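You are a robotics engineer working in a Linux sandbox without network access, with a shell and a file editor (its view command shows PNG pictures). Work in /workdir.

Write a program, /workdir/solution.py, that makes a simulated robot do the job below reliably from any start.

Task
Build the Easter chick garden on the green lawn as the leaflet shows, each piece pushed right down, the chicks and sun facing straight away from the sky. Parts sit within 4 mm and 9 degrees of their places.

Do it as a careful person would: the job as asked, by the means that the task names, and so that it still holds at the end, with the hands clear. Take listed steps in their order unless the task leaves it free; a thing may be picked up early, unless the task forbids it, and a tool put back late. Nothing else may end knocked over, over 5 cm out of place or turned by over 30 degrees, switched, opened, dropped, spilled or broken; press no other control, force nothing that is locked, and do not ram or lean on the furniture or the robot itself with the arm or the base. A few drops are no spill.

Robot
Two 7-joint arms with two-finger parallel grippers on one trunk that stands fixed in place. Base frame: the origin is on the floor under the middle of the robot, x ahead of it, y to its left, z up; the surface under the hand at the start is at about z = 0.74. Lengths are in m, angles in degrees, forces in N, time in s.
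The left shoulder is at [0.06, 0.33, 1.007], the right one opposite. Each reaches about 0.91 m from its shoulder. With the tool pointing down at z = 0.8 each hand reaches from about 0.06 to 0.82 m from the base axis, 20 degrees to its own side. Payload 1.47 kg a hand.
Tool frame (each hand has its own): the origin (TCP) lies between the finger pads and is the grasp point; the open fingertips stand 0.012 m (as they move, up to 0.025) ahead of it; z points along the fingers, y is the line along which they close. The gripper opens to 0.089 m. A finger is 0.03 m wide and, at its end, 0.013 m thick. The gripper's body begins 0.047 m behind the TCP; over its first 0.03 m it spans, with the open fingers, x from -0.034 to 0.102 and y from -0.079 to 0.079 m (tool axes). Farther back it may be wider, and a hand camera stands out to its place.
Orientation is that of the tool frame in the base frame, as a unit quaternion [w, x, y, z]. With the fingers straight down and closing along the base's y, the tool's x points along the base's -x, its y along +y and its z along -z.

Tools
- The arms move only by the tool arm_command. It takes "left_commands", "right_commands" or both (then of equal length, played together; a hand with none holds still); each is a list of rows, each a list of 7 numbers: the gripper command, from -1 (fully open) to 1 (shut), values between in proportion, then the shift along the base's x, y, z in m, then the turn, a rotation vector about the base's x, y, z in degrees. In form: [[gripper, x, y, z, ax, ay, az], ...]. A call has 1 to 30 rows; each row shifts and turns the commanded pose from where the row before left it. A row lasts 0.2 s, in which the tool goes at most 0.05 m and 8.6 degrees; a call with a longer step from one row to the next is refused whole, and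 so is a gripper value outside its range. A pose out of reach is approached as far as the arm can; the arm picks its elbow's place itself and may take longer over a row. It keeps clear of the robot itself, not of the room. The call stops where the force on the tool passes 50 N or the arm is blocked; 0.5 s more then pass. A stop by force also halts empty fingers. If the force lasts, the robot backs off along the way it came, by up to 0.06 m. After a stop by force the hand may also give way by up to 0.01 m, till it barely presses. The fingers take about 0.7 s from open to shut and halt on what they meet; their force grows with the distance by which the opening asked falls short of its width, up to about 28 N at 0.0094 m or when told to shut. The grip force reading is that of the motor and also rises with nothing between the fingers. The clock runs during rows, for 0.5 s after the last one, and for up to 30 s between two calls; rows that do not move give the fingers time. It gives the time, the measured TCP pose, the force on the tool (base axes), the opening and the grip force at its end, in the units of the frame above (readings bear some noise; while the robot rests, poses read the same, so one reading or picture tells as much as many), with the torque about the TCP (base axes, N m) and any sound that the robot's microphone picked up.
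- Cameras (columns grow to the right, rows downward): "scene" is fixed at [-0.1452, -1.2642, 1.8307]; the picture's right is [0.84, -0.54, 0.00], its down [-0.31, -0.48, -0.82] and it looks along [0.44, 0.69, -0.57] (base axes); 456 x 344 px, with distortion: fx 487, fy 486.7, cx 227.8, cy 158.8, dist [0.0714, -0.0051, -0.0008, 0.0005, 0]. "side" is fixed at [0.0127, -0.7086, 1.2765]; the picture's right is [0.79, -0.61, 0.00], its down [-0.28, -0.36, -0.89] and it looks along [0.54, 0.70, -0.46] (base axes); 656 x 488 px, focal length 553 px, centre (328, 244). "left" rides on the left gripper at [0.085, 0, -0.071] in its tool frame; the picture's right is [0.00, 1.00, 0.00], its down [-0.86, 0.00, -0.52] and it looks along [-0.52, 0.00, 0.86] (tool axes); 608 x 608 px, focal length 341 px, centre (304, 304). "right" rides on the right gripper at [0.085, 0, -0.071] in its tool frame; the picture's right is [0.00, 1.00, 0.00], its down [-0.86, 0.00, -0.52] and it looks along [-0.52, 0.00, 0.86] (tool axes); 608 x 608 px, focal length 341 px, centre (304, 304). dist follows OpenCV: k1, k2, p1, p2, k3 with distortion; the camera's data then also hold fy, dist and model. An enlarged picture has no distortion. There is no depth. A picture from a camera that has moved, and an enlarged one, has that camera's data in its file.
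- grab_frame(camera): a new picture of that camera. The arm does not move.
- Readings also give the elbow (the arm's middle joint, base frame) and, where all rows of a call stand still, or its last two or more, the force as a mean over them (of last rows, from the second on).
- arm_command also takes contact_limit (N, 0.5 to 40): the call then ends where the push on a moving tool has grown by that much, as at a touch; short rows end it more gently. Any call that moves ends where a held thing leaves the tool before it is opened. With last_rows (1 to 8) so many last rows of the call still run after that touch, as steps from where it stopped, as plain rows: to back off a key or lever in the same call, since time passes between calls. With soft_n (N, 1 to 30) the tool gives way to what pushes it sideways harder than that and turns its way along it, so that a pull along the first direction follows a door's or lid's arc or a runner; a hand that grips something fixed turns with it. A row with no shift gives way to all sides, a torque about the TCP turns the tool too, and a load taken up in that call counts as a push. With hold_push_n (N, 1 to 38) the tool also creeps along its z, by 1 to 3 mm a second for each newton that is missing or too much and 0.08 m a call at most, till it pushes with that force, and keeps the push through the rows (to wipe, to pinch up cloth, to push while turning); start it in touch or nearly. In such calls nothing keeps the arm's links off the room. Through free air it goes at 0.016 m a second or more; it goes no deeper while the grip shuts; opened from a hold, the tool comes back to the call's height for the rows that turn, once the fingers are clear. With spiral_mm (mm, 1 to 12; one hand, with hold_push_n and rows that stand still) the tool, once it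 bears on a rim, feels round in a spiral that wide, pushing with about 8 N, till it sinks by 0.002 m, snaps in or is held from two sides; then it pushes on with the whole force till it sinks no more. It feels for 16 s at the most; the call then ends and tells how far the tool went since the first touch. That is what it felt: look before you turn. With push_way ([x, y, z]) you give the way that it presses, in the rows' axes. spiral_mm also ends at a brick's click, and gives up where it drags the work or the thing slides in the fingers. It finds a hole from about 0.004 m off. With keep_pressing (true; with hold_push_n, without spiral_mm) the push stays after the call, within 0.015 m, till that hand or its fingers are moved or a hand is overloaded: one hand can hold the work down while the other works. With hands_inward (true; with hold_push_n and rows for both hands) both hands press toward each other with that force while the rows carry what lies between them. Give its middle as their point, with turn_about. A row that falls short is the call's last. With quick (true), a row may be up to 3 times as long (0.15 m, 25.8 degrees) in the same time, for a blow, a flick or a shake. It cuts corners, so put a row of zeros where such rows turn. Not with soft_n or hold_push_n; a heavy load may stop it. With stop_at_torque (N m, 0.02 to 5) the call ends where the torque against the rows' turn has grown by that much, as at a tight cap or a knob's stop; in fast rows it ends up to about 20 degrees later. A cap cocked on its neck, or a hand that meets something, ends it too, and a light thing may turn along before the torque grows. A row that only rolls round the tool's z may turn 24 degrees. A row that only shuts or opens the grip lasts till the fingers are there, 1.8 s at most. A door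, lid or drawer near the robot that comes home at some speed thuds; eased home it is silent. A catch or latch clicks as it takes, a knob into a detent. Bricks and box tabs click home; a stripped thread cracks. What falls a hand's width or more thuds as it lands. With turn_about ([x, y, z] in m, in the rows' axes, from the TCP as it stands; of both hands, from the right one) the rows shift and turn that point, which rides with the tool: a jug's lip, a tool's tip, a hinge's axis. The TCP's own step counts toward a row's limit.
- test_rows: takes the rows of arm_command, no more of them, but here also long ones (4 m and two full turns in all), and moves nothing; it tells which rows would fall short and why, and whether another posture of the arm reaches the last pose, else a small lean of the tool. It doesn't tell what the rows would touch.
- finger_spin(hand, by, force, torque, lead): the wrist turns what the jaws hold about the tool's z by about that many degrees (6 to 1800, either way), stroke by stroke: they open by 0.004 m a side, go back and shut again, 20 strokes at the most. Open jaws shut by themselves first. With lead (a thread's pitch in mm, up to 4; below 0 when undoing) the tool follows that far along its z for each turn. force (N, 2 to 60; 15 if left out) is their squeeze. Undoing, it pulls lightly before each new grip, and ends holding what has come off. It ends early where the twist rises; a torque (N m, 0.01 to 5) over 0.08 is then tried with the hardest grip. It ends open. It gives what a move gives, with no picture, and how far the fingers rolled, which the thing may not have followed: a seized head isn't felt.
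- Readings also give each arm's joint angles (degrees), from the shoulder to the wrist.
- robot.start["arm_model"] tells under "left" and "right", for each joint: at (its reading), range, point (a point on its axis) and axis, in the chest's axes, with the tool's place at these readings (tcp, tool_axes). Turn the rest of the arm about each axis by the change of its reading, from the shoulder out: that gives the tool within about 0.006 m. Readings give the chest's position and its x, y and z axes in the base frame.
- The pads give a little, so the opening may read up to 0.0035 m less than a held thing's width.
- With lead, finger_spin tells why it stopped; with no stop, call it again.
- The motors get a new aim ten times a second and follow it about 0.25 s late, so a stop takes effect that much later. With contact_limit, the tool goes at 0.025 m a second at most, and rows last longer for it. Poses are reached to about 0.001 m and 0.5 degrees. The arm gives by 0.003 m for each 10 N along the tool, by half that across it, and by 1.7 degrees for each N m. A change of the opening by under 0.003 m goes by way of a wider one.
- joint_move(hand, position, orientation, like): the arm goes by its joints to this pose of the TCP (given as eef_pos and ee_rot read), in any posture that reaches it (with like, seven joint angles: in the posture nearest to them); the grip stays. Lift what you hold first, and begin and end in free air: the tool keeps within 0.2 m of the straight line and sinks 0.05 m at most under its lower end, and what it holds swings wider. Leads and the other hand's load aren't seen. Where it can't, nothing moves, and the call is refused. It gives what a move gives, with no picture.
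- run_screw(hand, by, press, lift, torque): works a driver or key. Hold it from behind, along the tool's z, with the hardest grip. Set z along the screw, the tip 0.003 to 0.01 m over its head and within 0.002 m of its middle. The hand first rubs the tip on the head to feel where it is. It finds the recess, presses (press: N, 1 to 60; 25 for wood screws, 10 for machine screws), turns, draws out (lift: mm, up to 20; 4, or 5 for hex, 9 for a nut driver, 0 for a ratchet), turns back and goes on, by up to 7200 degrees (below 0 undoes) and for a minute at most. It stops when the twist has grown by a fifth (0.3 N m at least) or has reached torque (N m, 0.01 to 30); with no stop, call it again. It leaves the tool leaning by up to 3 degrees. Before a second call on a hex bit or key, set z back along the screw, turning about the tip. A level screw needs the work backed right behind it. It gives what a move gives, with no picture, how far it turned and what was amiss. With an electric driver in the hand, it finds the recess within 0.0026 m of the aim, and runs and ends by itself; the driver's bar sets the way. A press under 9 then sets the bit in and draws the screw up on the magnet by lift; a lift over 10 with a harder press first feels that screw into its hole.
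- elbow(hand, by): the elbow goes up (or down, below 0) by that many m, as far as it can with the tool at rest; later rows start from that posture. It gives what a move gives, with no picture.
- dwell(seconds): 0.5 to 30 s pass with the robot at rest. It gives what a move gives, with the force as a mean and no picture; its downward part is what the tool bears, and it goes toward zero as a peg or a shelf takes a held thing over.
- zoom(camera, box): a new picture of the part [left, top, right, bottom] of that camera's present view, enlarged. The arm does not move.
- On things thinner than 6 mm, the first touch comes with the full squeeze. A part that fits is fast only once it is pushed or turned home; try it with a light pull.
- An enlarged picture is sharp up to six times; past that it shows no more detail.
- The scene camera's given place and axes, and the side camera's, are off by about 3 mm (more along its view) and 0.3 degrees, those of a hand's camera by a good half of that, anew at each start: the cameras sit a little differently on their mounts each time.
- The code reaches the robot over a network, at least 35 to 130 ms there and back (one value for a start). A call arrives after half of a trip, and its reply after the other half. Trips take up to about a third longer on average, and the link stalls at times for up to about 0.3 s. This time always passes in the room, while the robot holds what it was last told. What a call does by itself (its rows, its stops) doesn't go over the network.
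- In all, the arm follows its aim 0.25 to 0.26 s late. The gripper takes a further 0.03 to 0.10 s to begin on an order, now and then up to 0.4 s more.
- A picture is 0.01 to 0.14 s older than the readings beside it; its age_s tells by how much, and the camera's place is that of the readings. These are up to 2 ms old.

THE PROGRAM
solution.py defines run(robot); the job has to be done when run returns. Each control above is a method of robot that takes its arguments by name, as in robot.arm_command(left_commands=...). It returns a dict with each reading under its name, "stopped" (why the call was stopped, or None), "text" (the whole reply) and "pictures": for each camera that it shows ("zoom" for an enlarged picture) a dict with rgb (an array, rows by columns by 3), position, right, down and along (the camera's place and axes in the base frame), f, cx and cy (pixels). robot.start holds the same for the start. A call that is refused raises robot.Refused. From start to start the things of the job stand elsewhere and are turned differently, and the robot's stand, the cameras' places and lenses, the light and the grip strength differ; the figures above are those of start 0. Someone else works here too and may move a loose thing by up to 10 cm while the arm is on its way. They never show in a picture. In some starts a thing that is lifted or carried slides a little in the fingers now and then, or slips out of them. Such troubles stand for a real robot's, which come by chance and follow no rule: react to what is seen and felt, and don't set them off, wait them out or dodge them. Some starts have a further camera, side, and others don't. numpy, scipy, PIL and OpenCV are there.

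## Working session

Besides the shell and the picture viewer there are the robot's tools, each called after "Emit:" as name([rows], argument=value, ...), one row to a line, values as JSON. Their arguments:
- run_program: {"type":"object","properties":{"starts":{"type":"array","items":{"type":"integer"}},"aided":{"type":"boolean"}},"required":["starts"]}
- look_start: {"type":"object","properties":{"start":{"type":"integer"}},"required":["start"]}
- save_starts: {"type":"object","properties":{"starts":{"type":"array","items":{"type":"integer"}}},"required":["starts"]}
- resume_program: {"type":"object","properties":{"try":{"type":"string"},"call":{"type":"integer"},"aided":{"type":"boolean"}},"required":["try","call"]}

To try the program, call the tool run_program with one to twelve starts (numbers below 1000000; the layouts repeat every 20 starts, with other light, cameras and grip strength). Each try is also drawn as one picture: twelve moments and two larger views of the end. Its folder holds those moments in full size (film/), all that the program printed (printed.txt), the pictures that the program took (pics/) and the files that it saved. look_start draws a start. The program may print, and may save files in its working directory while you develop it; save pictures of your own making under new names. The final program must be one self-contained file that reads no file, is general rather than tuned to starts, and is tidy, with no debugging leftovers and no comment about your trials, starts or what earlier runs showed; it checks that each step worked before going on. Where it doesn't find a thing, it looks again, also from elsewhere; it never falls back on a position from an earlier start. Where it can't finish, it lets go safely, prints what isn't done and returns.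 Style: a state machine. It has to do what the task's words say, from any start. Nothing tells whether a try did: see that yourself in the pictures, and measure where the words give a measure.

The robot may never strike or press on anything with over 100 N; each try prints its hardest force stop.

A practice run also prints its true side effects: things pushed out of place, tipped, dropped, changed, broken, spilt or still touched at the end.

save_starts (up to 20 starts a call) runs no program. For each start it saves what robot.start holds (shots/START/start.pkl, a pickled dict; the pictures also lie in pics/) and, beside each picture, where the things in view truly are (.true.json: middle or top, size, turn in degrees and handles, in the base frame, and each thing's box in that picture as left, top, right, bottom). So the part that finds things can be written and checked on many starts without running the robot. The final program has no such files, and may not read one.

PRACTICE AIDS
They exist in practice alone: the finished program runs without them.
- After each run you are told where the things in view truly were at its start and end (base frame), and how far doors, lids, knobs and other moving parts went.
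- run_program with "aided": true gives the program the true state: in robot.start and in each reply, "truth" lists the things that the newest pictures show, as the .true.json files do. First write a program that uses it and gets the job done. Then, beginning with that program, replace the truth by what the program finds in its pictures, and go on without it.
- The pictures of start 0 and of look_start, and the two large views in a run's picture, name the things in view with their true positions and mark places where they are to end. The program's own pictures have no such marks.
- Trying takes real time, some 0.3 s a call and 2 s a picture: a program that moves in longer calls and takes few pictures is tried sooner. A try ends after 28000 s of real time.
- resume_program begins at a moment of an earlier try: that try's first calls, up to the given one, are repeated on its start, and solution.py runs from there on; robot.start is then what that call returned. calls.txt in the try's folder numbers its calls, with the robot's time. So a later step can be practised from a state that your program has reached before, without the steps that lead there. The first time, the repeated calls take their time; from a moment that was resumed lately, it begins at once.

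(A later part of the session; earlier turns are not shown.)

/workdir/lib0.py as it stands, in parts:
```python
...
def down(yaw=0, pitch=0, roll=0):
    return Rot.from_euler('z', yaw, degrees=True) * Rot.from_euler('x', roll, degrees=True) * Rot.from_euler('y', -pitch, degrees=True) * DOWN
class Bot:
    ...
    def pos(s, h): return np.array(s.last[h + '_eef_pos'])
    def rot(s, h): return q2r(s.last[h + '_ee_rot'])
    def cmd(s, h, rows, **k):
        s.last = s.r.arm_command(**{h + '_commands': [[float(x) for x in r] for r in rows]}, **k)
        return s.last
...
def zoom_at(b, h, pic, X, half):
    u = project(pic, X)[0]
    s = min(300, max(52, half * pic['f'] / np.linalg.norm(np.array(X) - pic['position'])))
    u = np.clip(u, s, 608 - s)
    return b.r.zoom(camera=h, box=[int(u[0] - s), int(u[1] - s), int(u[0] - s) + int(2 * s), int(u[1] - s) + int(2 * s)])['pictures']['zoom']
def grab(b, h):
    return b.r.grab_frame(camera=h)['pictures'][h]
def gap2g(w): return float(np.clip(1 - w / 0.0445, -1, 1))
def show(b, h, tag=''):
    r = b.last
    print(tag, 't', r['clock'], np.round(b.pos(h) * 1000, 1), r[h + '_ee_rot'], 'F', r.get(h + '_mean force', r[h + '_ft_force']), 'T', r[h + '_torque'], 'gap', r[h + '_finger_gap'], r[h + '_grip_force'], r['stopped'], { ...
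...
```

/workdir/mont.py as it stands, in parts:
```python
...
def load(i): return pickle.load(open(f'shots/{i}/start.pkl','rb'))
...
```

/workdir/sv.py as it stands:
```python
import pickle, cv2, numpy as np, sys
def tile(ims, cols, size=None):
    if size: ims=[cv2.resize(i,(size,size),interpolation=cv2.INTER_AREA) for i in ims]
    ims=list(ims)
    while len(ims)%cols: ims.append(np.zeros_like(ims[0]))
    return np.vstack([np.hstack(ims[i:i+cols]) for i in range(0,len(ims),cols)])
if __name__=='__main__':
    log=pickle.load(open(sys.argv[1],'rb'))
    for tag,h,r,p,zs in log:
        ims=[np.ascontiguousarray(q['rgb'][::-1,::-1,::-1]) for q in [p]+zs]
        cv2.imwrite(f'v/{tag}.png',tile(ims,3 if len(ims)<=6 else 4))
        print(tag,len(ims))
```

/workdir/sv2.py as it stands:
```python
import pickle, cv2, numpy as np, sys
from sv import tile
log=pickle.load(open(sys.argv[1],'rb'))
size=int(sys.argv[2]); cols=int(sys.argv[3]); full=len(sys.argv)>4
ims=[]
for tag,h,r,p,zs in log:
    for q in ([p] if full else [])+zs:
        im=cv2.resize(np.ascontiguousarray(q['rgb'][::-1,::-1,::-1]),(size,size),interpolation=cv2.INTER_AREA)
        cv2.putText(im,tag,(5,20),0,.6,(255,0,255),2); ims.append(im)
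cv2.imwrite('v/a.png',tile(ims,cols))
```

View /workdir/v/a.png

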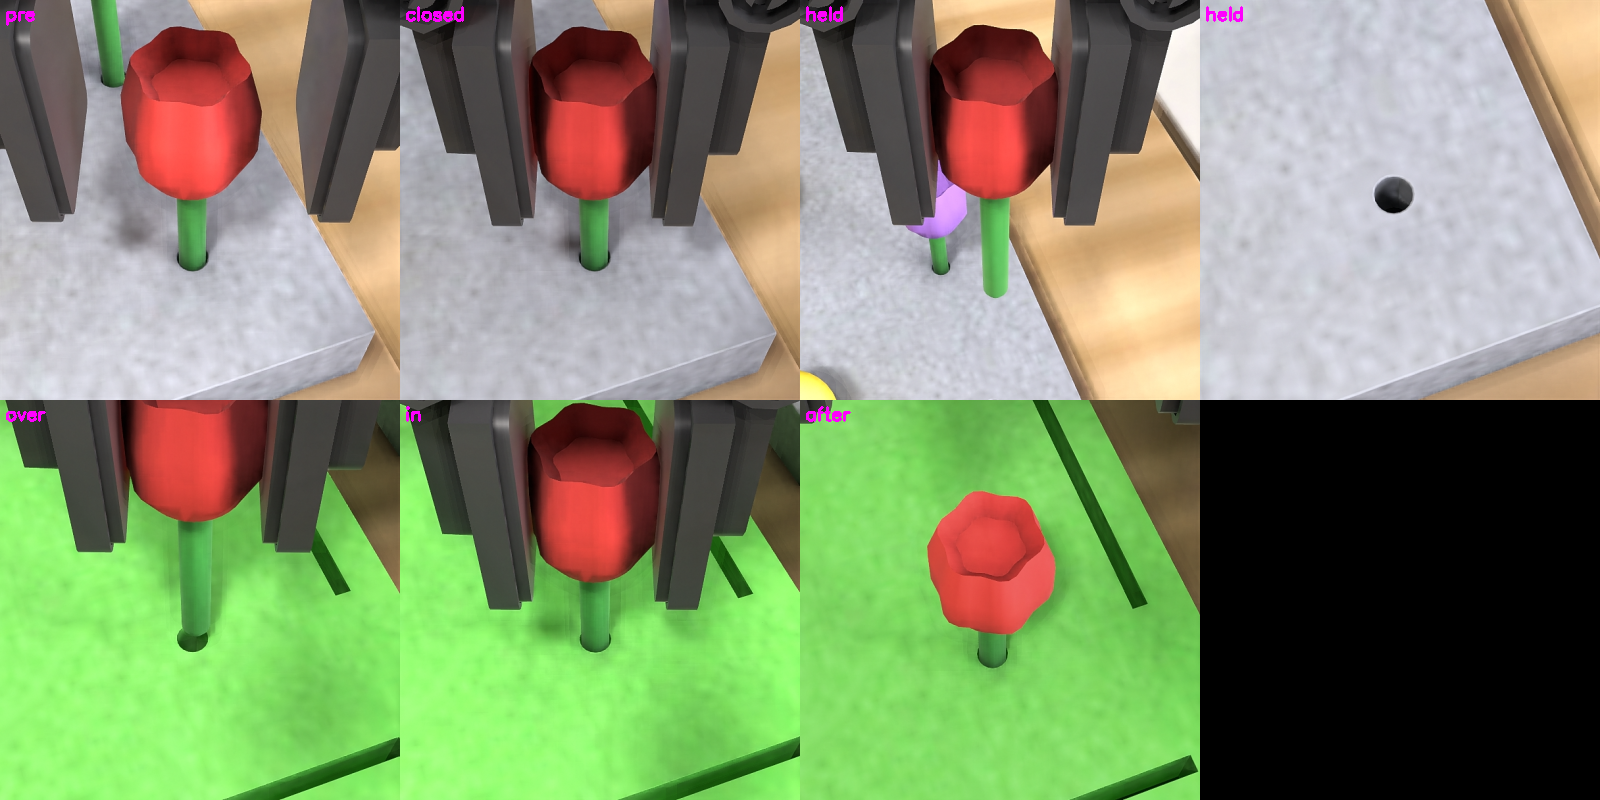

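```bash
cd /workdir; cat > an4.py <<'EOF'
import pickle, numpy as np, cv2
from lib0 import *
from sv import tile
np.set_printoptions(precision=4,suppress=True,linewidth=200)
log={l[0]:l for l in pickle.load(open('runs/004_start4/survey.pkl','rb'))}
best=pickle.load(open('best4.pkl','rb'))
def cal(q,x=best):
    M=np.stack([q['right'],q['down'],q['along']],1)
    M2=M@Rot.from_rotvec(x[3:6]).as_matrix()
    return dict(q,position=q['position']+M@x[:3],right=M2[:,0],down=M2[:,1],along=M2[:,2])
def ray(p,u):
    u=np.atleast_2d(u)
    d=p['along']+np.outer((u[:,0]-p['cx'])/p['f'],p['right'])+np.outer((u[:,1]-p['cy'])/p['f'],p['down'])
    return d/np.linalg.norm(d,axis=1)[:,None]
def onz(p,u,z):
    d=ray(p,u); return p['position']+d*((z-p['position'][2])/d[:,2:3])
def tri(*obs):
    A=np.zeros((3,3));b=np.zeros(3)
    for p,u in obs:
        d=ray(p,u)[0];M=np.eye(3)-np.outer(d,d);A+=M;b+=M@p['position']
    return np.linalg.solve(A,b)
if __name__=='__main__':
    A=[cal(q) for q in log['rtray'][4]]; B=[cal(q) for q in log['rtray_low'][4]]
    fa=lambda x,y:(608-x%608,608-y%608)
    fb=lambda x,y:(608-(x/.7)%608,608-(y/.7)%608)
    print('hole1',tri((A[0],fa(842,317)),(B[0],fb(615,112))))
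    for a,b in [((831,575),(564,381)),((948,570),(638,379)),((1040,527),(698,365)),((1137,441),(759,336))]:
        print('toe',tri((A[0],fa(*a)),(B[0],fb(*b))))
    print('beak',tri((A[3],fa(195,1124)),(B[1],fb(997,274))))
    print('eye',tri((A[3],fa(322,1060)),(B[1],fb(1076,207))),tri((A[3],fa(183,960)),(B[1],fb(990,180))))
    print('head',tri((A[3],fa(317,866)),(B[1],fb(1073,187))))
    for k,(h,t) in enumerate([((842,317),[(831,575),(1137,441)]),((1463,302),[(1334,466),(1524,607)]),((2075,300),[(2019,607),(2261,575)])]):
        H=onz(A[k],fa(*h),0.8115)[0]; T=onz(A[k],[fa(*x) for x in t],0.7685); d=T.mean(0)-H
        print(H,T.mean(0),np.degrees(np.arctan2(-d[1],-d[0])))
    for k,(c,t) in enumerate([((317,866),(195,1124)),((926,973),(982,1165)),((1528,996),(1401,1089))]):
        H=onz(A[3+k],fa(*c),0.7815)[0]; T=onz(A[3+k],fa(*t),0.7795)[0]; d=T-H
        print(H,T,np.degrees(np.arctan2(-d[1],-d[0])),np.linalg.norm(d))
EOF
python3 an4.py
```

```text
hole1 [ 0.4703 -0.2619  0.8128]
toe [ 0.4426 -0.2519  0.7695]
toe [ 0.4431 -0.2659  0.7696]
toe [ 0.4471 -0.2764  0.7695]
toe [ 0.4555 -0.2871  0.7698]
beak [ 0.4483 -0.3272  0.7809]
eye [ 0.4542 -0.3396  0.7894] [ 0.4622 -0.326   0.7892]
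head [ 0.4697 -0.3398  0.7825]
[ 0.4703 -0.2615  0.8115] [ 0.4489 -0.2692  0.7685] 19.935879733165336
[ 0.5709 -0.2615  0.8115] [ 0.5529 -0.2481  0.7685] -36.63352134468342
[ 0.6714 -0.2614  0.8115] [ 0.6492 -0.2654  0.7685] 10.226690590557865
[ 0.4697 -0.3397  0.7815] [ 0.4481 -0.3271  0.7795] -30.285023242387116 0.02512432823049174
[ 0.5704 -0.3398  0.7815] [ 0.546  -0.3465  0.7795] 15.207657359929007 0.025360476493528544
[ 0.6708 -0.3398  0.7815] [ 0.6546 -0.3201  0.7795] -50.42693655127803 0.02561363323946715
```

```bash
cd /workdir; cat > lib1.py <<'EOF'
class Arm:
    def __init__(s, b, h):
        s.b, s.h = b, h; s.sync(); s.g = -1
    def sync(s): s.p, s.R = s.b.pos(s.h), s.b.rot(s.h)
    def go(s, p, R=None, step=0.04, astep=8, still=0, **k):
        R = s.R if R is None else R
        d = np.array(p) - s.p; rv = (R * s.R.inv()).as_rotvec(degrees=True)
        n = int(max(1, np.ceil(np.linalg.norm(d) / step), np.ceil(np.linalg.norm(rv) / astep)))
        rows = [[s.g, *(d / n), *(rv / n)]] * n + [[s.g, 0, 0, 0, 0, 0, 0]] * still
        s.p, s.R = np.array(p, float), R
        for i in range(0, len(rows), 30):
            r = s.b.cmd(s.h, rows[i:i + 30], **k)
            if r['stopped']: s.sync(); break
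        if r['stopped'] or np.linalg.norm(s.b.pos(s.h) - p) > 0.003 or any(k not in ('text', 'pictures', 'stopped', 'clock', 'truth') and not k.startswith(('left', 'right', 'chest')) for k in r):
            show(s.b, s.h, '  !%s' % np.round(np.array(p) * 1000, 1))
        return r
    def grip(s, w):
        s.g = gap2g(w); return s.b.cmd(s.h, [[s.g, 0, 0, 0, 0, 0, 0]])
def LW(u, v, z=0): return np.array([0.545 + v / 1000, -0.025 - u / 1000, 0.781 + z / 1000])
def run(robot):
    b = Bot(robot); A = {h: Arm(b, h) for h in ('left', 'right')}
    log = []
    def shot(h, tag, X, s):
        if not PICS: return
        p = grab(b, h)
        log.append((tag, h, {k: v for k, v in b.last.items() if k != 'pictures'}, p, [zoom_at(b, h, p, X, s)]))
    def job(name, h, src, yaw0, hg, w, dst, yaw1, pitch=0, roll=0, size=0.04, depth=0.015, high=0.93):
        a = A[h]; print('==', name)
        tilt = Rot.from_euler('x', roll, degrees=True)
        R0, R1 = tilt * down(yaw0, pitch), tilt * down(yaw1, pitch)
        g0 = np.array([*src, 0.766 + hg]) - R0.apply([0, 0, 0.014]); g1 = dst + [0, 0, hg] - R1.apply([0, 0, 0.014])
        a.g = gap2g(w + 0.016)
        a.go([g0[0], g0[1], max(high, a.p[2])], R0)
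        a.go(g0 + [0, 0, 0.04]); a.go(g0, step=0.01, still=2, contact_limit=5)
        show(b, h, 'at'); print(b.last[h + '_joint angles'])
        a.grip(0); a.go(a.p, still=2); show(b, h, 'closed')
        off = b.pos(h) - g0
        a.go(a.p + [0, 0, 0.02], step=0.005); show(b, h, 'out')
        a.go([*a.p[:2], high]); 
        shot(h, name, np.array([*src, 0.766 + hg / 2]) + b.pos(h) - g0, size)
        g1 = g1 + (R1 * R0.inv()).apply(off)
        a.go([*g1[:2], high], R1); show(b, h, 'carried')
        a.go(g1 + [0, 0, depth + 0.006], step=0.02, still=2); show(b, h, 'over %s' % np.round(g1 * 1000, 1)); print(b.last[h + '_joint angles'])
        r = a.go(g1 - [0, 0, 0.006], step=0.003, contact_limit=5)
        if b.pos(h)[2] - g1[2] > 0.003:
            r = a.go(a.p, still=3, hold_push_n=10, spiral_mm=4, push_way=[0, 0, -1]); a.sync(); show(b, h, 'spiral'); print([l for l in r['text'].split('\n') if not l.startswith(('left', 'right', 'chest'))])
        r = a.go(a.p - [0, 0, 0.005], step=0.002, contact_limit=8); show(b, h, 'pushed, dz %.1f' % ((b.pos(h) - g1)[2] * 1000))
        a.grip(w + 0.012); a.sync()
        a.go(a.p + [0, 0, 0.03], step=0.015); a.go([*a.p[:2], high])
        shot(h, name + ' after', dst + [0, 0, hg / 2], size)
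    A['left'].go([0.42, 0.25, 1.03], down(45)); A['right'].go([0.42, -0.38, 1.03], down(-45))
    job('nest', 'left', (0.55, 0.212), 90, 0.015, 0.053, LW(-4, 50), 90, depth=0.012)
    job('egg', 'left', (0.46, 0.212), 90, 0.026, 0.03, LW(-4, 50, 12), 90, depth=0.008)
    job('sun', 'left', (0.71, 0.215), 90, 0.102, 0.01, LW(108, 68), 90, pitch=-25, size=0.07, high=0.98, depth=0.012)
    job('sky', 'left', (0.58, 0.367), 180, 0.108, 0.005, LW(0, 98), 90, size=0.14, high=1.07)
    A['left'].go([0.42, 0.3, 1.05], down(90))
    for name, x, u, v, y0, y1, pitch in (('red', 0.642, -112, 60, -60, 0, 15), ('purple', 0.58, -62, 62, -60, 0, 15), ('pink', 0.704, 55, 60, -60, 0, 30), ('purple2', 0.518, -112, -60, -60, -60, 0), ('red2', 0.456, 112, -60, -60, -60, 0)):
        job(name, 'right', (x, -0.405), y0, 0.044, 0.022, LW(u, v), y1, pitch=pitch, high=0.95)
    C = ((-72, -5), (0, -40), (72, -5))
    for x, yaw, c in zip((0.67, 0.57, 0.47), (10, -35, 20), C):
        job('body', 'right', (x, -0.262), yaw - 180, 0.024, 0.046, LW(*c), -180, depth=0.012, high=0.97) if 0 else job('body', 'right', (x, -0.262), yaw, 0.024, 0.046, LW(*c), 0, depth=0.012, high=0.95)
    for x, yaw, c in zip((0.67, 0.57, 0.47), (-50, 15, -30), C):
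        job('head', 'right', (x, -0.340), yaw, 0.017, 0.031, LW(*c, 45), 0, depth=0.011, high=0.95)
    A['right'].go([0.42, -0.40, 1.03], down(-45))
    job('wicket', 'left', (0.639, 0.215), 90, 0.046, 0.003, LW(0, -98), 90, high=0.96)
    job('panel', 'left', (0.655, 0.276), 180, 0.044, 0.003, LW(148, -5), 180, size=0.07, high=0.98)
    job('panel', 'left', (0.505, 0.276), 180, 0.044, 0.003, LW(88, -98), 90, size=0.07, high=0.98)
    job('panel', 'left', (0.655, 0.321), 180, 0.044, 0.003, LW(-88, -98), 90, size=0.07, high=0.98)
    job('panel', 'left', (0.505, 0.321), 180, 0.044, 0.003, LW(-148, -5), 180, size=0.07, high=0.98)
    A['left'].g = -1
    A['left'].go([0.50, -0.02, 1.05], down(10))
    shot('left', 'end', LW(0, 0), 0.2)
    pickle.dump(log, open('survey.pkl', 'wb'))
EOF
(cat lib0.py lib1.py; echo "PICS = True") > solution.py
```

```text
(no output)
```

Emit:
run_program(starts=[4])

```text
start 4: the program ran to its end; ended at 646 s after 375 calls; force stops 0; side effects: none; picture: runs/008_start4/film.png
truly, at the start (base frame, m): sky backdrop middle [0.58, 0.367, 0.822], turned 0.0 degrees; foam sun middle [0.71, 0.215, 0.825], turned -90.0 degrees; picket panel middle [0.655, 0.321, 0.787], turned 0.0 degrees; picket panel middle [0.505, 0.321, 0.787], turned 0.0 degrees; picket panel middle [0.655, 0.276, 0.787], turned 0.0 degrees; picket panel middle [0.505, 0.276, 0.787], turned 0.0 degrees; card wicket middle [0.639, 0.215, 0.787], turned -90.0 degrees; raffia nest middle [0.55, 0.212, 0.772], turned -90.0 degrees; striped egg middle [0.46, 0.212, 0.783], turned -90.0 degrees; foam tulip middle [0.456, -0.405, 0.787], turned -90.0 degrees; foam tulip middle [0.58, -0.405, 0.787], turned -90.0 degrees; foam tulip middle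 [0.704, -0.405, 0.787], turned -90.0 degrees; foam tulip middle [0.518, -0.405, 0.787], turned -90.0 degrees; foam tulip middle [0.642, -0.405, 0.787], turned -90.0 degrees; chick body middle [0.471, -0.261, 0.783], turned -70.0 degrees; chick head middle [0.466, -0.337, 0.776], turned -120.0 degrees
truly, at the end (base frame, m): sky backdrop middle [0.708, 0.04, 0.767], turned -84.0 degrees; foam sun middle [0.613, -0.132, 0.838], turned -96.0 degrees; picket panel middle [0.447, 0.064, 0.8], turned -90.0 degrees; picket panel middle [0.541, 0.123, 0.808], turned 0.0 degrees; picket panel middle [0.543, -0.195, 0.781], turned 2.0 degrees; picket panel middle [0.448, -0.11, 0.809], turned -90.0 degrees; card wicket middle [0.448, -0.024, 0.8], turned -90.0 degrees; raffia nest middle [0.594, -0.021, 0.785], turned -90.0 degrees; striped egg middle [0.595, -0.021, 0.81], turned -90.0 degrees; foam tulip middle [0.563, -0.214, 0.766], turned 50.0 degrees; foam tulip middle [0.791, 0.013, 0.749], turned 34.0 degrees; foam tulip middle [0.625, -0.074, 0.79], turned -67.0 degrees; foam tulip middle [0.436, 0.18, 0.775], turned 50.0 degrees; foam tulip middle [0.604, 0.088, 0.8], turned -30.0 degrees; chick body middle [0.541, -0.097, 0.796], turned -90.0 degrees; chick head middle [0.535, -0.097, 0.833], turned -89.0 degrees
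 833.1] t 631.1 [539.4 123.4 852.3] [0.002, 1.0, 0.001, 0.001] F [-0.2, 0.5, 0.5] T [-0.01, 0.01, 0.01] gap 0.0027 25.0 stopped in row 6 (left hand): the force on the tool changed by as much as was asked; the commanded pose now lies on the row's line, as far along as the tool got {'stopped in row 6 (left hand)': "the force on the tool changed by as much as was asked; the commanded pose now lies on the row's line, as far along as the tool got"}
  ![539.4 123.4 852.3] t 635.9 [546.6 123.6 844. ] [0.002, 0.999, 0.003, -0.048] F [1.14, 0.75, 7.82] T [0.0, -0.01, 0.04] gap 0.0027 24.9 stopped in row 4 (left hand): it sank and bears again, or is held from two sides; the commanded pose is now the measured one {'the left tool went since the first touch': [0.0064, 0.0003, -0.0074], 'stopped in row 4 (left hand)': 'it sank and bears again, or is held from two sides; the commanded pose is now the measured one'}
spiral t 635.9 [546.6 123.6 844. ] [0.002, 0.999, 0.003, -0.048] F [1.14, 0.75, 7.82] T [0.0, -0.01, 0.04] gap 0.0027 24.9 stopped in row 4 (left hand): it sank and bears again, or is held from two sides; the commanded pose is now the measured one {'the left tool went since the first touch': [0.0064, 0.0003, -0.0074], 'stopped in row 4 (left hand)': 'it sank and bears again, or is held from two sides; the commanded pose is now the measured one'}
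['clock: 635.9', 'the left tool went since the first touch: [0.0064, 0.0003, -0.0074]', 'stopped in row 4 (left hand): it sank and bears again, or is held from two sides; the commanded pose is now the measured one']
  ![546.6 123.6 839. ] t 637.3 [546.8 123.5 843.9] [0.002, 0.999, 0.003, -0.048] F [0.0, -0.1, 0.6] T [0.05, 0.0, 0.01] gap 0.0027 24.6 stopped in row 3 (left hand): the force on the tool changed by as much as was asked; the commanded pose now lies on the row's line, as far along as the tool got {'stopped in row 3 (left hand)': "the force on the tool changed by as much as was asked; the commanded pose now lies on the row's line, as far along as the tool got"}
pushed, dz 4.8 t 637.3 [546.8 123.5 843.9] [0.002, 0.999, 0.003, -0.048] F [0.0, -0.1, 0.6] T [0.05, 0.0, 0.01] gap 0.0027 24.6 stopped in row 3 (left hand): the force on the tool changed by as much as was asked; the commanded pose now lies on the row's line, as far along as the tool got {'stopped in row 3 (left hand)': "the force on the tool changed by as much as was asked; the commanded pose now lies on the row's line, as far along as the tool got"}
```

```bash
cd /workdir; cat > pp.sh <<'EOF'
sed -E "s/\{'.*//; s/stopped in row ([0-9]+) \((left|right) hand\): the force on the tool changed.*/TOUCH\1/; s/; the commanded.*//; s/ T \[[^]]*\]//; s/None \{\}//" "$1"
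EOF
bash pp.sh runs/008_start4/printed.txt | grep -v '^  !.*TOUCH' | grep -v '^carried\|^out' | cut -c1-210 | head -95; python3 sv2.py runs/008_start4/survey.pkl 280 7
```

```text
== nest
at t 10.9 [550. 212. 795.] [0.0, -0.707, 0.707, 0.0] F [0.24, -0.05, -0.17] gap 0.0687 0.0 
[22.6, 21.3, -9.3, 120.4, 5.3, 38.6, -80.2]
closed t 13.8 [550.1 212.  795.1] [0.0, -0.707, 0.707, 0.0] F [0.18, -0.08, 0.34] gap 0.0502 27.5 
over [595.1 -21.  810.1] t 21.1 [594.9 -19.9 828.7] [0.0, -0.707, 0.707, 0.0] F [0.11, -0.17, -0.3] gap 0.0502 27.4 
[36.1, 41.2, -4.0, 81.1, 3.1, 57.7, -58.5]
pushed, dz -2.0 t 25.2 [595.4 -20.6 808.1] [0.0, -0.707, 0.707, 0.0] F [0.3, -0.4, 0.3] gap 0.0502 28.2 TOUCH3
== egg
at t 35.8 [460.7 210.9 806.4] [0.0, -0.707, 0.707, 0.0] F [0.22, 0.14, -0.14] gap 0.0462 0.1 
[24.4, 6.5, -7.8, 139.2, 1.5, 34.3, -74.6]
closed t 38.7 [460.8 211.3 806.8] [-0.001, 0.707, -0.707, 0.001] F [2.56, -0.5, 0.01] gap 0.0299 27.7 
over [595.8 -21.7 833.8] t 46.0 [595.9 -22.1 848.2] [0.0, -0.707, 0.707, 0.0] F [-0.34, -0.31, -0.3] gap 0.0299 28.2 
[35.2, 40.2, -2.6, 79.4, 1.9, 60.4, -57.7]
pushed, dz -0.7 t 49.6 [596.2 -22.2 833.1] [0.0, -0.707, 0.707, 0.0] F [0.4, -0.1, 0.3] gap 0.0299 27.6 TOUCH3
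== sun
at t 60.3 [710.6 220.7 881.4] [-0.152, -0.69, 0.691, -0.151] F [0.02, 0.05, -0.24] gap 0.0255 0.0 
[0.9, 41.7, 1.2, 74.2, 26.5, 65.8, -99.5]
closed t 62.7 [710.4 220.6 880.7] [-0.152, -0.69, 0.691, -0.151] F [-0.04, 0.03, -0.12] gap 0.008 27.9 
over [ 613.4 -127.4  895.7] t 70.1 [ 613.5 -128.   913.7] [-0.152, -0.69, 0.691, -0.151] F [0.18, -0.36, -0.14] gap 0.008 27.6 
[29.8, 43.1, 6.8, 69.9, 19.4, 54.5, -65.3]
  ![ 613.5 -127.5  888.5] t 74.0 [ 613.7 -127.5  893.5] [-0.152, -0.69, 0.691, -0.151] F [-2.1, 0.9, 5.5] gap 0.008 28.0 
pushed, dz -2.2 t 74.0 [ 613.7 -127.5  893.5] [-0.152, -0.69, 0.691, -0.151] F [-2.1, 0.9, 5.5] gap 0.008 28.0 
  ![ 613.6 -127.4  923.4] t 77.4 [ 613.3 -127.7  916.7] [-0.152, -0.69, 0.691, -0.151] F [0.5, -0.3, -0.6] gap 0.022 0.2 
  ![ 613.6 -127.4  980. ] t 78.4 [ 613.6 -126.7  973.6] [0.152, 0.691, -0.69, 0.151] F [0.5, -0.4, -0.8] gap 0.022 0.2 
== sky
  ![ 580.  367. 1070.] t 82.0 [ 580.5  365.5 1064.5] [0.0, 1.0, -0.001, 0.001] F [-0.4, -0.8, 0.4] gap 0.0207 0.1 
  ![580. 367. 928.] t 83.4 [580.5 365.8 922.7] [0.0, 1.0, -0.001, 0.0] F [-0.5, -0.2, 0.4] gap 0.0207 0.1 
  ![580. 367. 888.] t 86.0 [580.1 366.4 881.8] [-0.001, 1.0, -0.001, 0.0] F [0.05, 0.09, -0.01] gap 0.0207 0.0 
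at t 86.0 [580.1 366.4 881.8] [-0.001, 1.0, -0.001, 0.0] F [0.05, 0.09, -0.01] gap 0.0207 0.0 
[14.0, 15.9, -19.2, 112.6, 6.4, 52.5, -8.6]
  ![580. 367. 888.] t 88.3 [580.1 366.1 881.9] [0.001, 1.0, 0.0, 0.001] F [-0.08, -0.93, 0.26] gap 0.0051 26.9 
closed t 88.3 [580.1 366.1 881.9] [0.001, 1.0, 0.0, 0.001] F [-0.08, -0.93, 0.26] gap 0.0051 26.9 
  ![580. 367. 908.] t 89.9 [579.5 366.6 902.4] [-0.001, 1.0, -0.001, 0.001] F [0.2, -1.0, -0.7] gap 0.0047 27.3 
  ![ 580.  367. 1070.] t 91.5 [ 579.6  366.  1065.5] [-0.001, 1.0, -0.001, 0.0] F [-0.1, -0.7, -0.1] gap 0.0047 26.1 
  ![ 642.1  -25.1 1070. ] t 95.4 [ 633.9   23.1 1064.2] [0.0, 0.774, -0.633, 0.003] F [0.0, -0.1, -0.3] gap 0.0047 26.3 
  ![642.1 -25.1 917.9] t 98.0 [633.8  24.4 911.1] [0.0, 0.774, -0.633, 0.003] F [0.14, 0.37, -0.29] gap 0.0047 26.5 
over [642.1 -25.1 896.9] t 98.0 [633.8  24.4 911.1] [0.0, 0.774, -0.633, 0.003] F [0.14, 0.37, -0.29] gap 0.0047 26.5 
[27.3, 38.7, 1.1, 71.4, -0.6, 69.6, -50.2]
  ![634.2  24.  910.6] t 116.6 [633.9  23.2 910.1] [0.002, 0.77, -0.638, 0.006] F [-0.48, 0.04, 7.74] gap 0.0052 27.0 None 
spiral t 116.6 [633.9  23.2 910.1] [0.002, 0.77, -0.638, 0.006] F [-0.48, 0.04, 7.74] gap 0.0052 27.0 None 
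['clock: 116.6', 'the left tool went since the first touch: [-0.0004, -0.0009, -0.0006]']
  ![633.9  23.2 905.1] t 117.8 [634.3  23.2 910.1] [0.001, 0.772, -0.636, 0.007] F [-1.7, 0.0, 13.1] gap 0.0052 27.0 
pushed, dz 13.2 t 117.8 [634.3  23.2 910.1] [0.001, 0.772, -0.636, 0.007] F [-1.7, 0.0, 13.1] gap 0.0052 27.0 
  ![634.4  23.2 940. ] t 120.5 [632.8  24.6 928. ] [0.0, 0.774, -0.633, 0.002] F [-0.7, -0.4, 0.1] gap 0.0167 0.0 
  ![ 634.4   23.2 1070. ] t 122.1 [ 633.1   25.5 1059.9] [0.0, 0.774, -0.633, 0.002] F [0.3, -0.1, 0.6] gap 0.0167 0.1 
  ![ 420.  300. 1050.] t 125.0 [ 418.4  302.3 1038.4] [-0.001, 0.711, -0.703, -0.005] F [0.9, -0.1, 0.9] gap 0.0167 0.1 
== red
at t 132.5 [ 640.  -400.6  823.4] [0.111, 0.494, 0.86, -0.066] F [-0.19, 0.21, -0.31] gap 0.0386 0.0 
[21.0, 29.7, -27.0, 108.8, 0.7, 36.4, -122.7]
closed t 134.8 [ 640.1 -400.6  823.6] [0.111, 0.494, 0.86, -0.066] F [-0.12, -0.14, 0.03] gap 0.0223 28.7 
over [600.2  87.6 838.6] t 144.2 [600.5  87.3 858.6] [0.13, -0.002, 0.992, -0.003] F [0.0, -0.02, -0.45] gap 0.0223 27.8 
[46.4, 40.2, -8.3, 81.9, -6.2, 47.2, -135.9]
  ![601.   87.8 831.6] t 148.2 [601.2  88.1 836.5] [0.13, -0.002, 0.992, -0.004] F [-2.5, -2.1, 7.6] gap 0.0223 27.6 
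pushed, dz -2.1 t 148.2 [601.2  88.1 836.5] [0.13, -0.002, 0.992, -0.004] F [-2.5, -2.1, 7.6] gap 0.0223 27.6 
  ![601.   88.  866.5] t 150.9 [600.5  87.6 861.4] [0.13, -0.002, 0.992, -0.003] F [0.0, -0.2, 0.0] gap 0.0335 0.0 
  ![601.  88. 950.] t 152.1 [600.2  86.1 944.3] [0.129, -0.002, 0.992, -0.003] F [-0.1, -0.9, -0.9] gap 0.0335 0.1 
== purple
  ![ 578.2 -401.9  950. ] t 155.6 [ 578.  -403.1  945.8] [0.114, 0.495, 0.859, -0.063] F [0.1, 0.0, -0.4] gap 0.0373 0.1 
  ![ 578.2 -401.9  863.5] t 156.9 [ 576.6 -402.4  857.7] [0.114, 0.495, 0.859, -0.065] F [1.1, 0.5, 0.3] gap 0.0373 0.1 
  ![ 578.2 -401.9  823.5] t 159.6 [ 576.9 -403.1  817.7] [0.114, 0.495, 0.859, -0.065] F [-0.02, 0.06, -0.18] gap 0.0373 0.1 
at t 159.6 [ 576.9 -403.1  817.7] [0.114, 0.495, 0.859, -0.065] F [-0.02, 0.06, -0.18] gap 0.0373 0.1 
[23.6, 19.9, -29.0, 124.6, -6.2, 29.6, -118.2]
  ![ 578.2 -401.9  823.5] t 161.9 [ 577.  -403.   817.9] [0.114, 0.495, 0.859, -0.065] F [-0.03, 0.08, 0.22] gap 0.0224 27.7 
closed t 161.9 [ 577.  -403.   817.9] [0.114, 0.495, 0.859, -0.065] F [-0.03, 0.08, 0.22] gap 0.0224 27.7 
  ![ 578.2 -401.9  843.5] t 164.3 [ 576.9 -403.   838. ] [0.114, 0.495, 0.859, -0.065] F [0.4, -0.1, 0.0] gap 0.0224 28.3 
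  ![ 578.2 -401.9  950. ] t 165.5 [ 576.9 -403.6  944.3] [0.114, 0.495, 0.859, -0.065] F [0.9, 0.0, 0.1] gap 0.0224 27.7 
  ![603.8  35.4 950. ] t 168.6 [602.4  36.2 944.5] [0.131, 0.0, 0.991, 0.003] F [0.6, 0.8, -0.5] gap 0.0224 27.7 
  ![603.8  35.4 853.9] t 170.6 [602.   35.6 847.2] [0.131, 0.0, 0.991, 0.003] F [0.09, -0.03, 0.03] gap 0.0224 28.1 
over [603.8  35.4 832.9] t 170.6 [602.   35.6 847.2] [0.131, 0.0, 0.991, 0.003] F [0.09, -0.03, 0.03] gap 0.0224 28.1 
[43.5, 34.6, -8.9, 93.6, -5.6, 39.9, -139.4]
  ![602.2  35.7 847.2] t 189.1 [601.8  34.8 844.4] [0.135, 0.003, 0.991, 0.001] F [0.25, 0.1, 7.77] gap 0.022 27.6 None 
spiral t 189.1 [601.8  34.8 844.4] [0.135, 0.003, 0.991, 0.001] F [0.25, 0.1, 7.77] gap 0.022 27.6 None 
['clock: 189.1', 'the right tool went since the first touch: [-0.0011, -0.0009, -0.0027]']
  ![601.8  34.8 839.4] t 190.3 [602.   35.1 844.3] [0.135, 0.003, 0.991, 0.001] F [-0.6, -2.8, 12.8] gap 0.022 27.4 
pushed, dz 11.4 t 190.3 [602.   35.1 844.3] [0.135, 0.003, 0.991, 0.001] F [-0.6, -2.8, 12.8] gap 0.022 27.4 
  ![601.7  35.2 874.4] t 193.0 [599.1  34.8 863.2] [0.131, 0.004, 0.991, 0.003] F [-0.3, 1.5, 0.9] gap 0.0345 0.1 
  ![601.7  35.2 950. ] t 194.0 [598.4  34.4 938.5] [0.13, 0.003, 0.992, 0.0] F [-0.8, -0.2, -1.4] gap 0.0345 0.0 
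== pink
  ![ 700.5 -398.9  950. ] t 197.3 [ 697.2 -398.5  938.7] [0.22, 0.485, 0.837, -0.125] F [-0.2, -0.5, 0.0] gap 0.0376 0.0 
  ![ 700.5 -398.9  862.1] t 198.5 [ 697.8 -399.8  850.3] [0.221, 0.484, 0.837, -0.127] F [1.0, -0.2, 0.2] gap 0.0376 0.1 
  ![ 700.5 -398.9  822.1] t 201.1 [ 697.8 -399.6  810.3] [0.22, 0.484, 0.837, -0.126] F [0.03, 0.02, -0.26] gap 0.0376 0.1 
at t 201.1 [ 697.8 -399.6  810.3] [0.22, 0.484, 0.837, -0.126] F [0.03, 0.02, -0.26] gap 0.0376 0.1 
[25.0, 39.9, -30.0, 101.1, -14.8, 29.9, -104.5]
  ![ 700.5 -398.9  822.1] t 203.4 [ 697.7 -399.6  810.3] [0.22, 0.484, 0.837, -0.126] F [-0.32, 0.0, -0.14] gap 0.0226 28.3 
closed t 203.4 [ 697.7 -399.6  810.3] [0.22, 0.484, 0.837, -0.126] F [-0.32, 0.0, -0.14] gap 0.0226 28.3 
  ![ 700.5 -398.9  842.1] t 205.0 [ 697.4 -399.7  830.8] [0.22, 0.484, 0.837, -0.126] F [0.2, 0.8, -0.4] gap 0.0226 27.9 
  ![ 700.5 -398.9  950. ] t 206.3 [ 696.9 -399.1  939.7] [0.22, 0.484, 0.837, -0.126] F [-0.4, -0.4, 0.1] gap 0.0226 27.6 
  ![597.2 -82.8 950. ] t 209.2 [594.9 -85.8 938.4] [0.253, 0.003, 0.967, -0.001] F [0.2, -1.3, 0.2] gap 0.0226 27.8 
  ![597.2 -82.8 846.3] t 211.4 [594.2 -83.4 839.1] [0.256, 0.001, 0.967, 0.001] F [-1.3, -0.1, 5.52] gap 0.0226 27.8 
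over [597.2 -82.8 825.3] t 211.4 [594.2 -83.4 839.1] [0.256, 0.001, 0.967, 0.001] F [-1.3, -0.1, 5.52] gap 0.0226 27.8 
[44.3, 21.8, -20.1, 123.1, -30.9, 11.0, -123.5]
  ![593.9 -83.1 838.9] t 230.1 [594.6 -83.8 836.4] [0.259, 0.013, 0.966, -0.007] F [0.35, 0.0, 7.85] gap 0.0222 27.9 None 
spiral t 230.1 [594.6 -83.8 836.4] [0.259, 0.013, 0.966, -0.007] F [0.35, 0.0, 7.85] gap 0.0222 27.9 None 
['clock: 230.1', 'the right tool went since the first touch: [0.0003, -0.0005, -0.0025]']
  ![594.6 -83.8 831.4] t 231.4 [596.6 -81.7 835.9] [0.261, 0.006, 0.965, -0.006] F [1.2, -3.8, 14.0] gap 0.0222 27.7 
```

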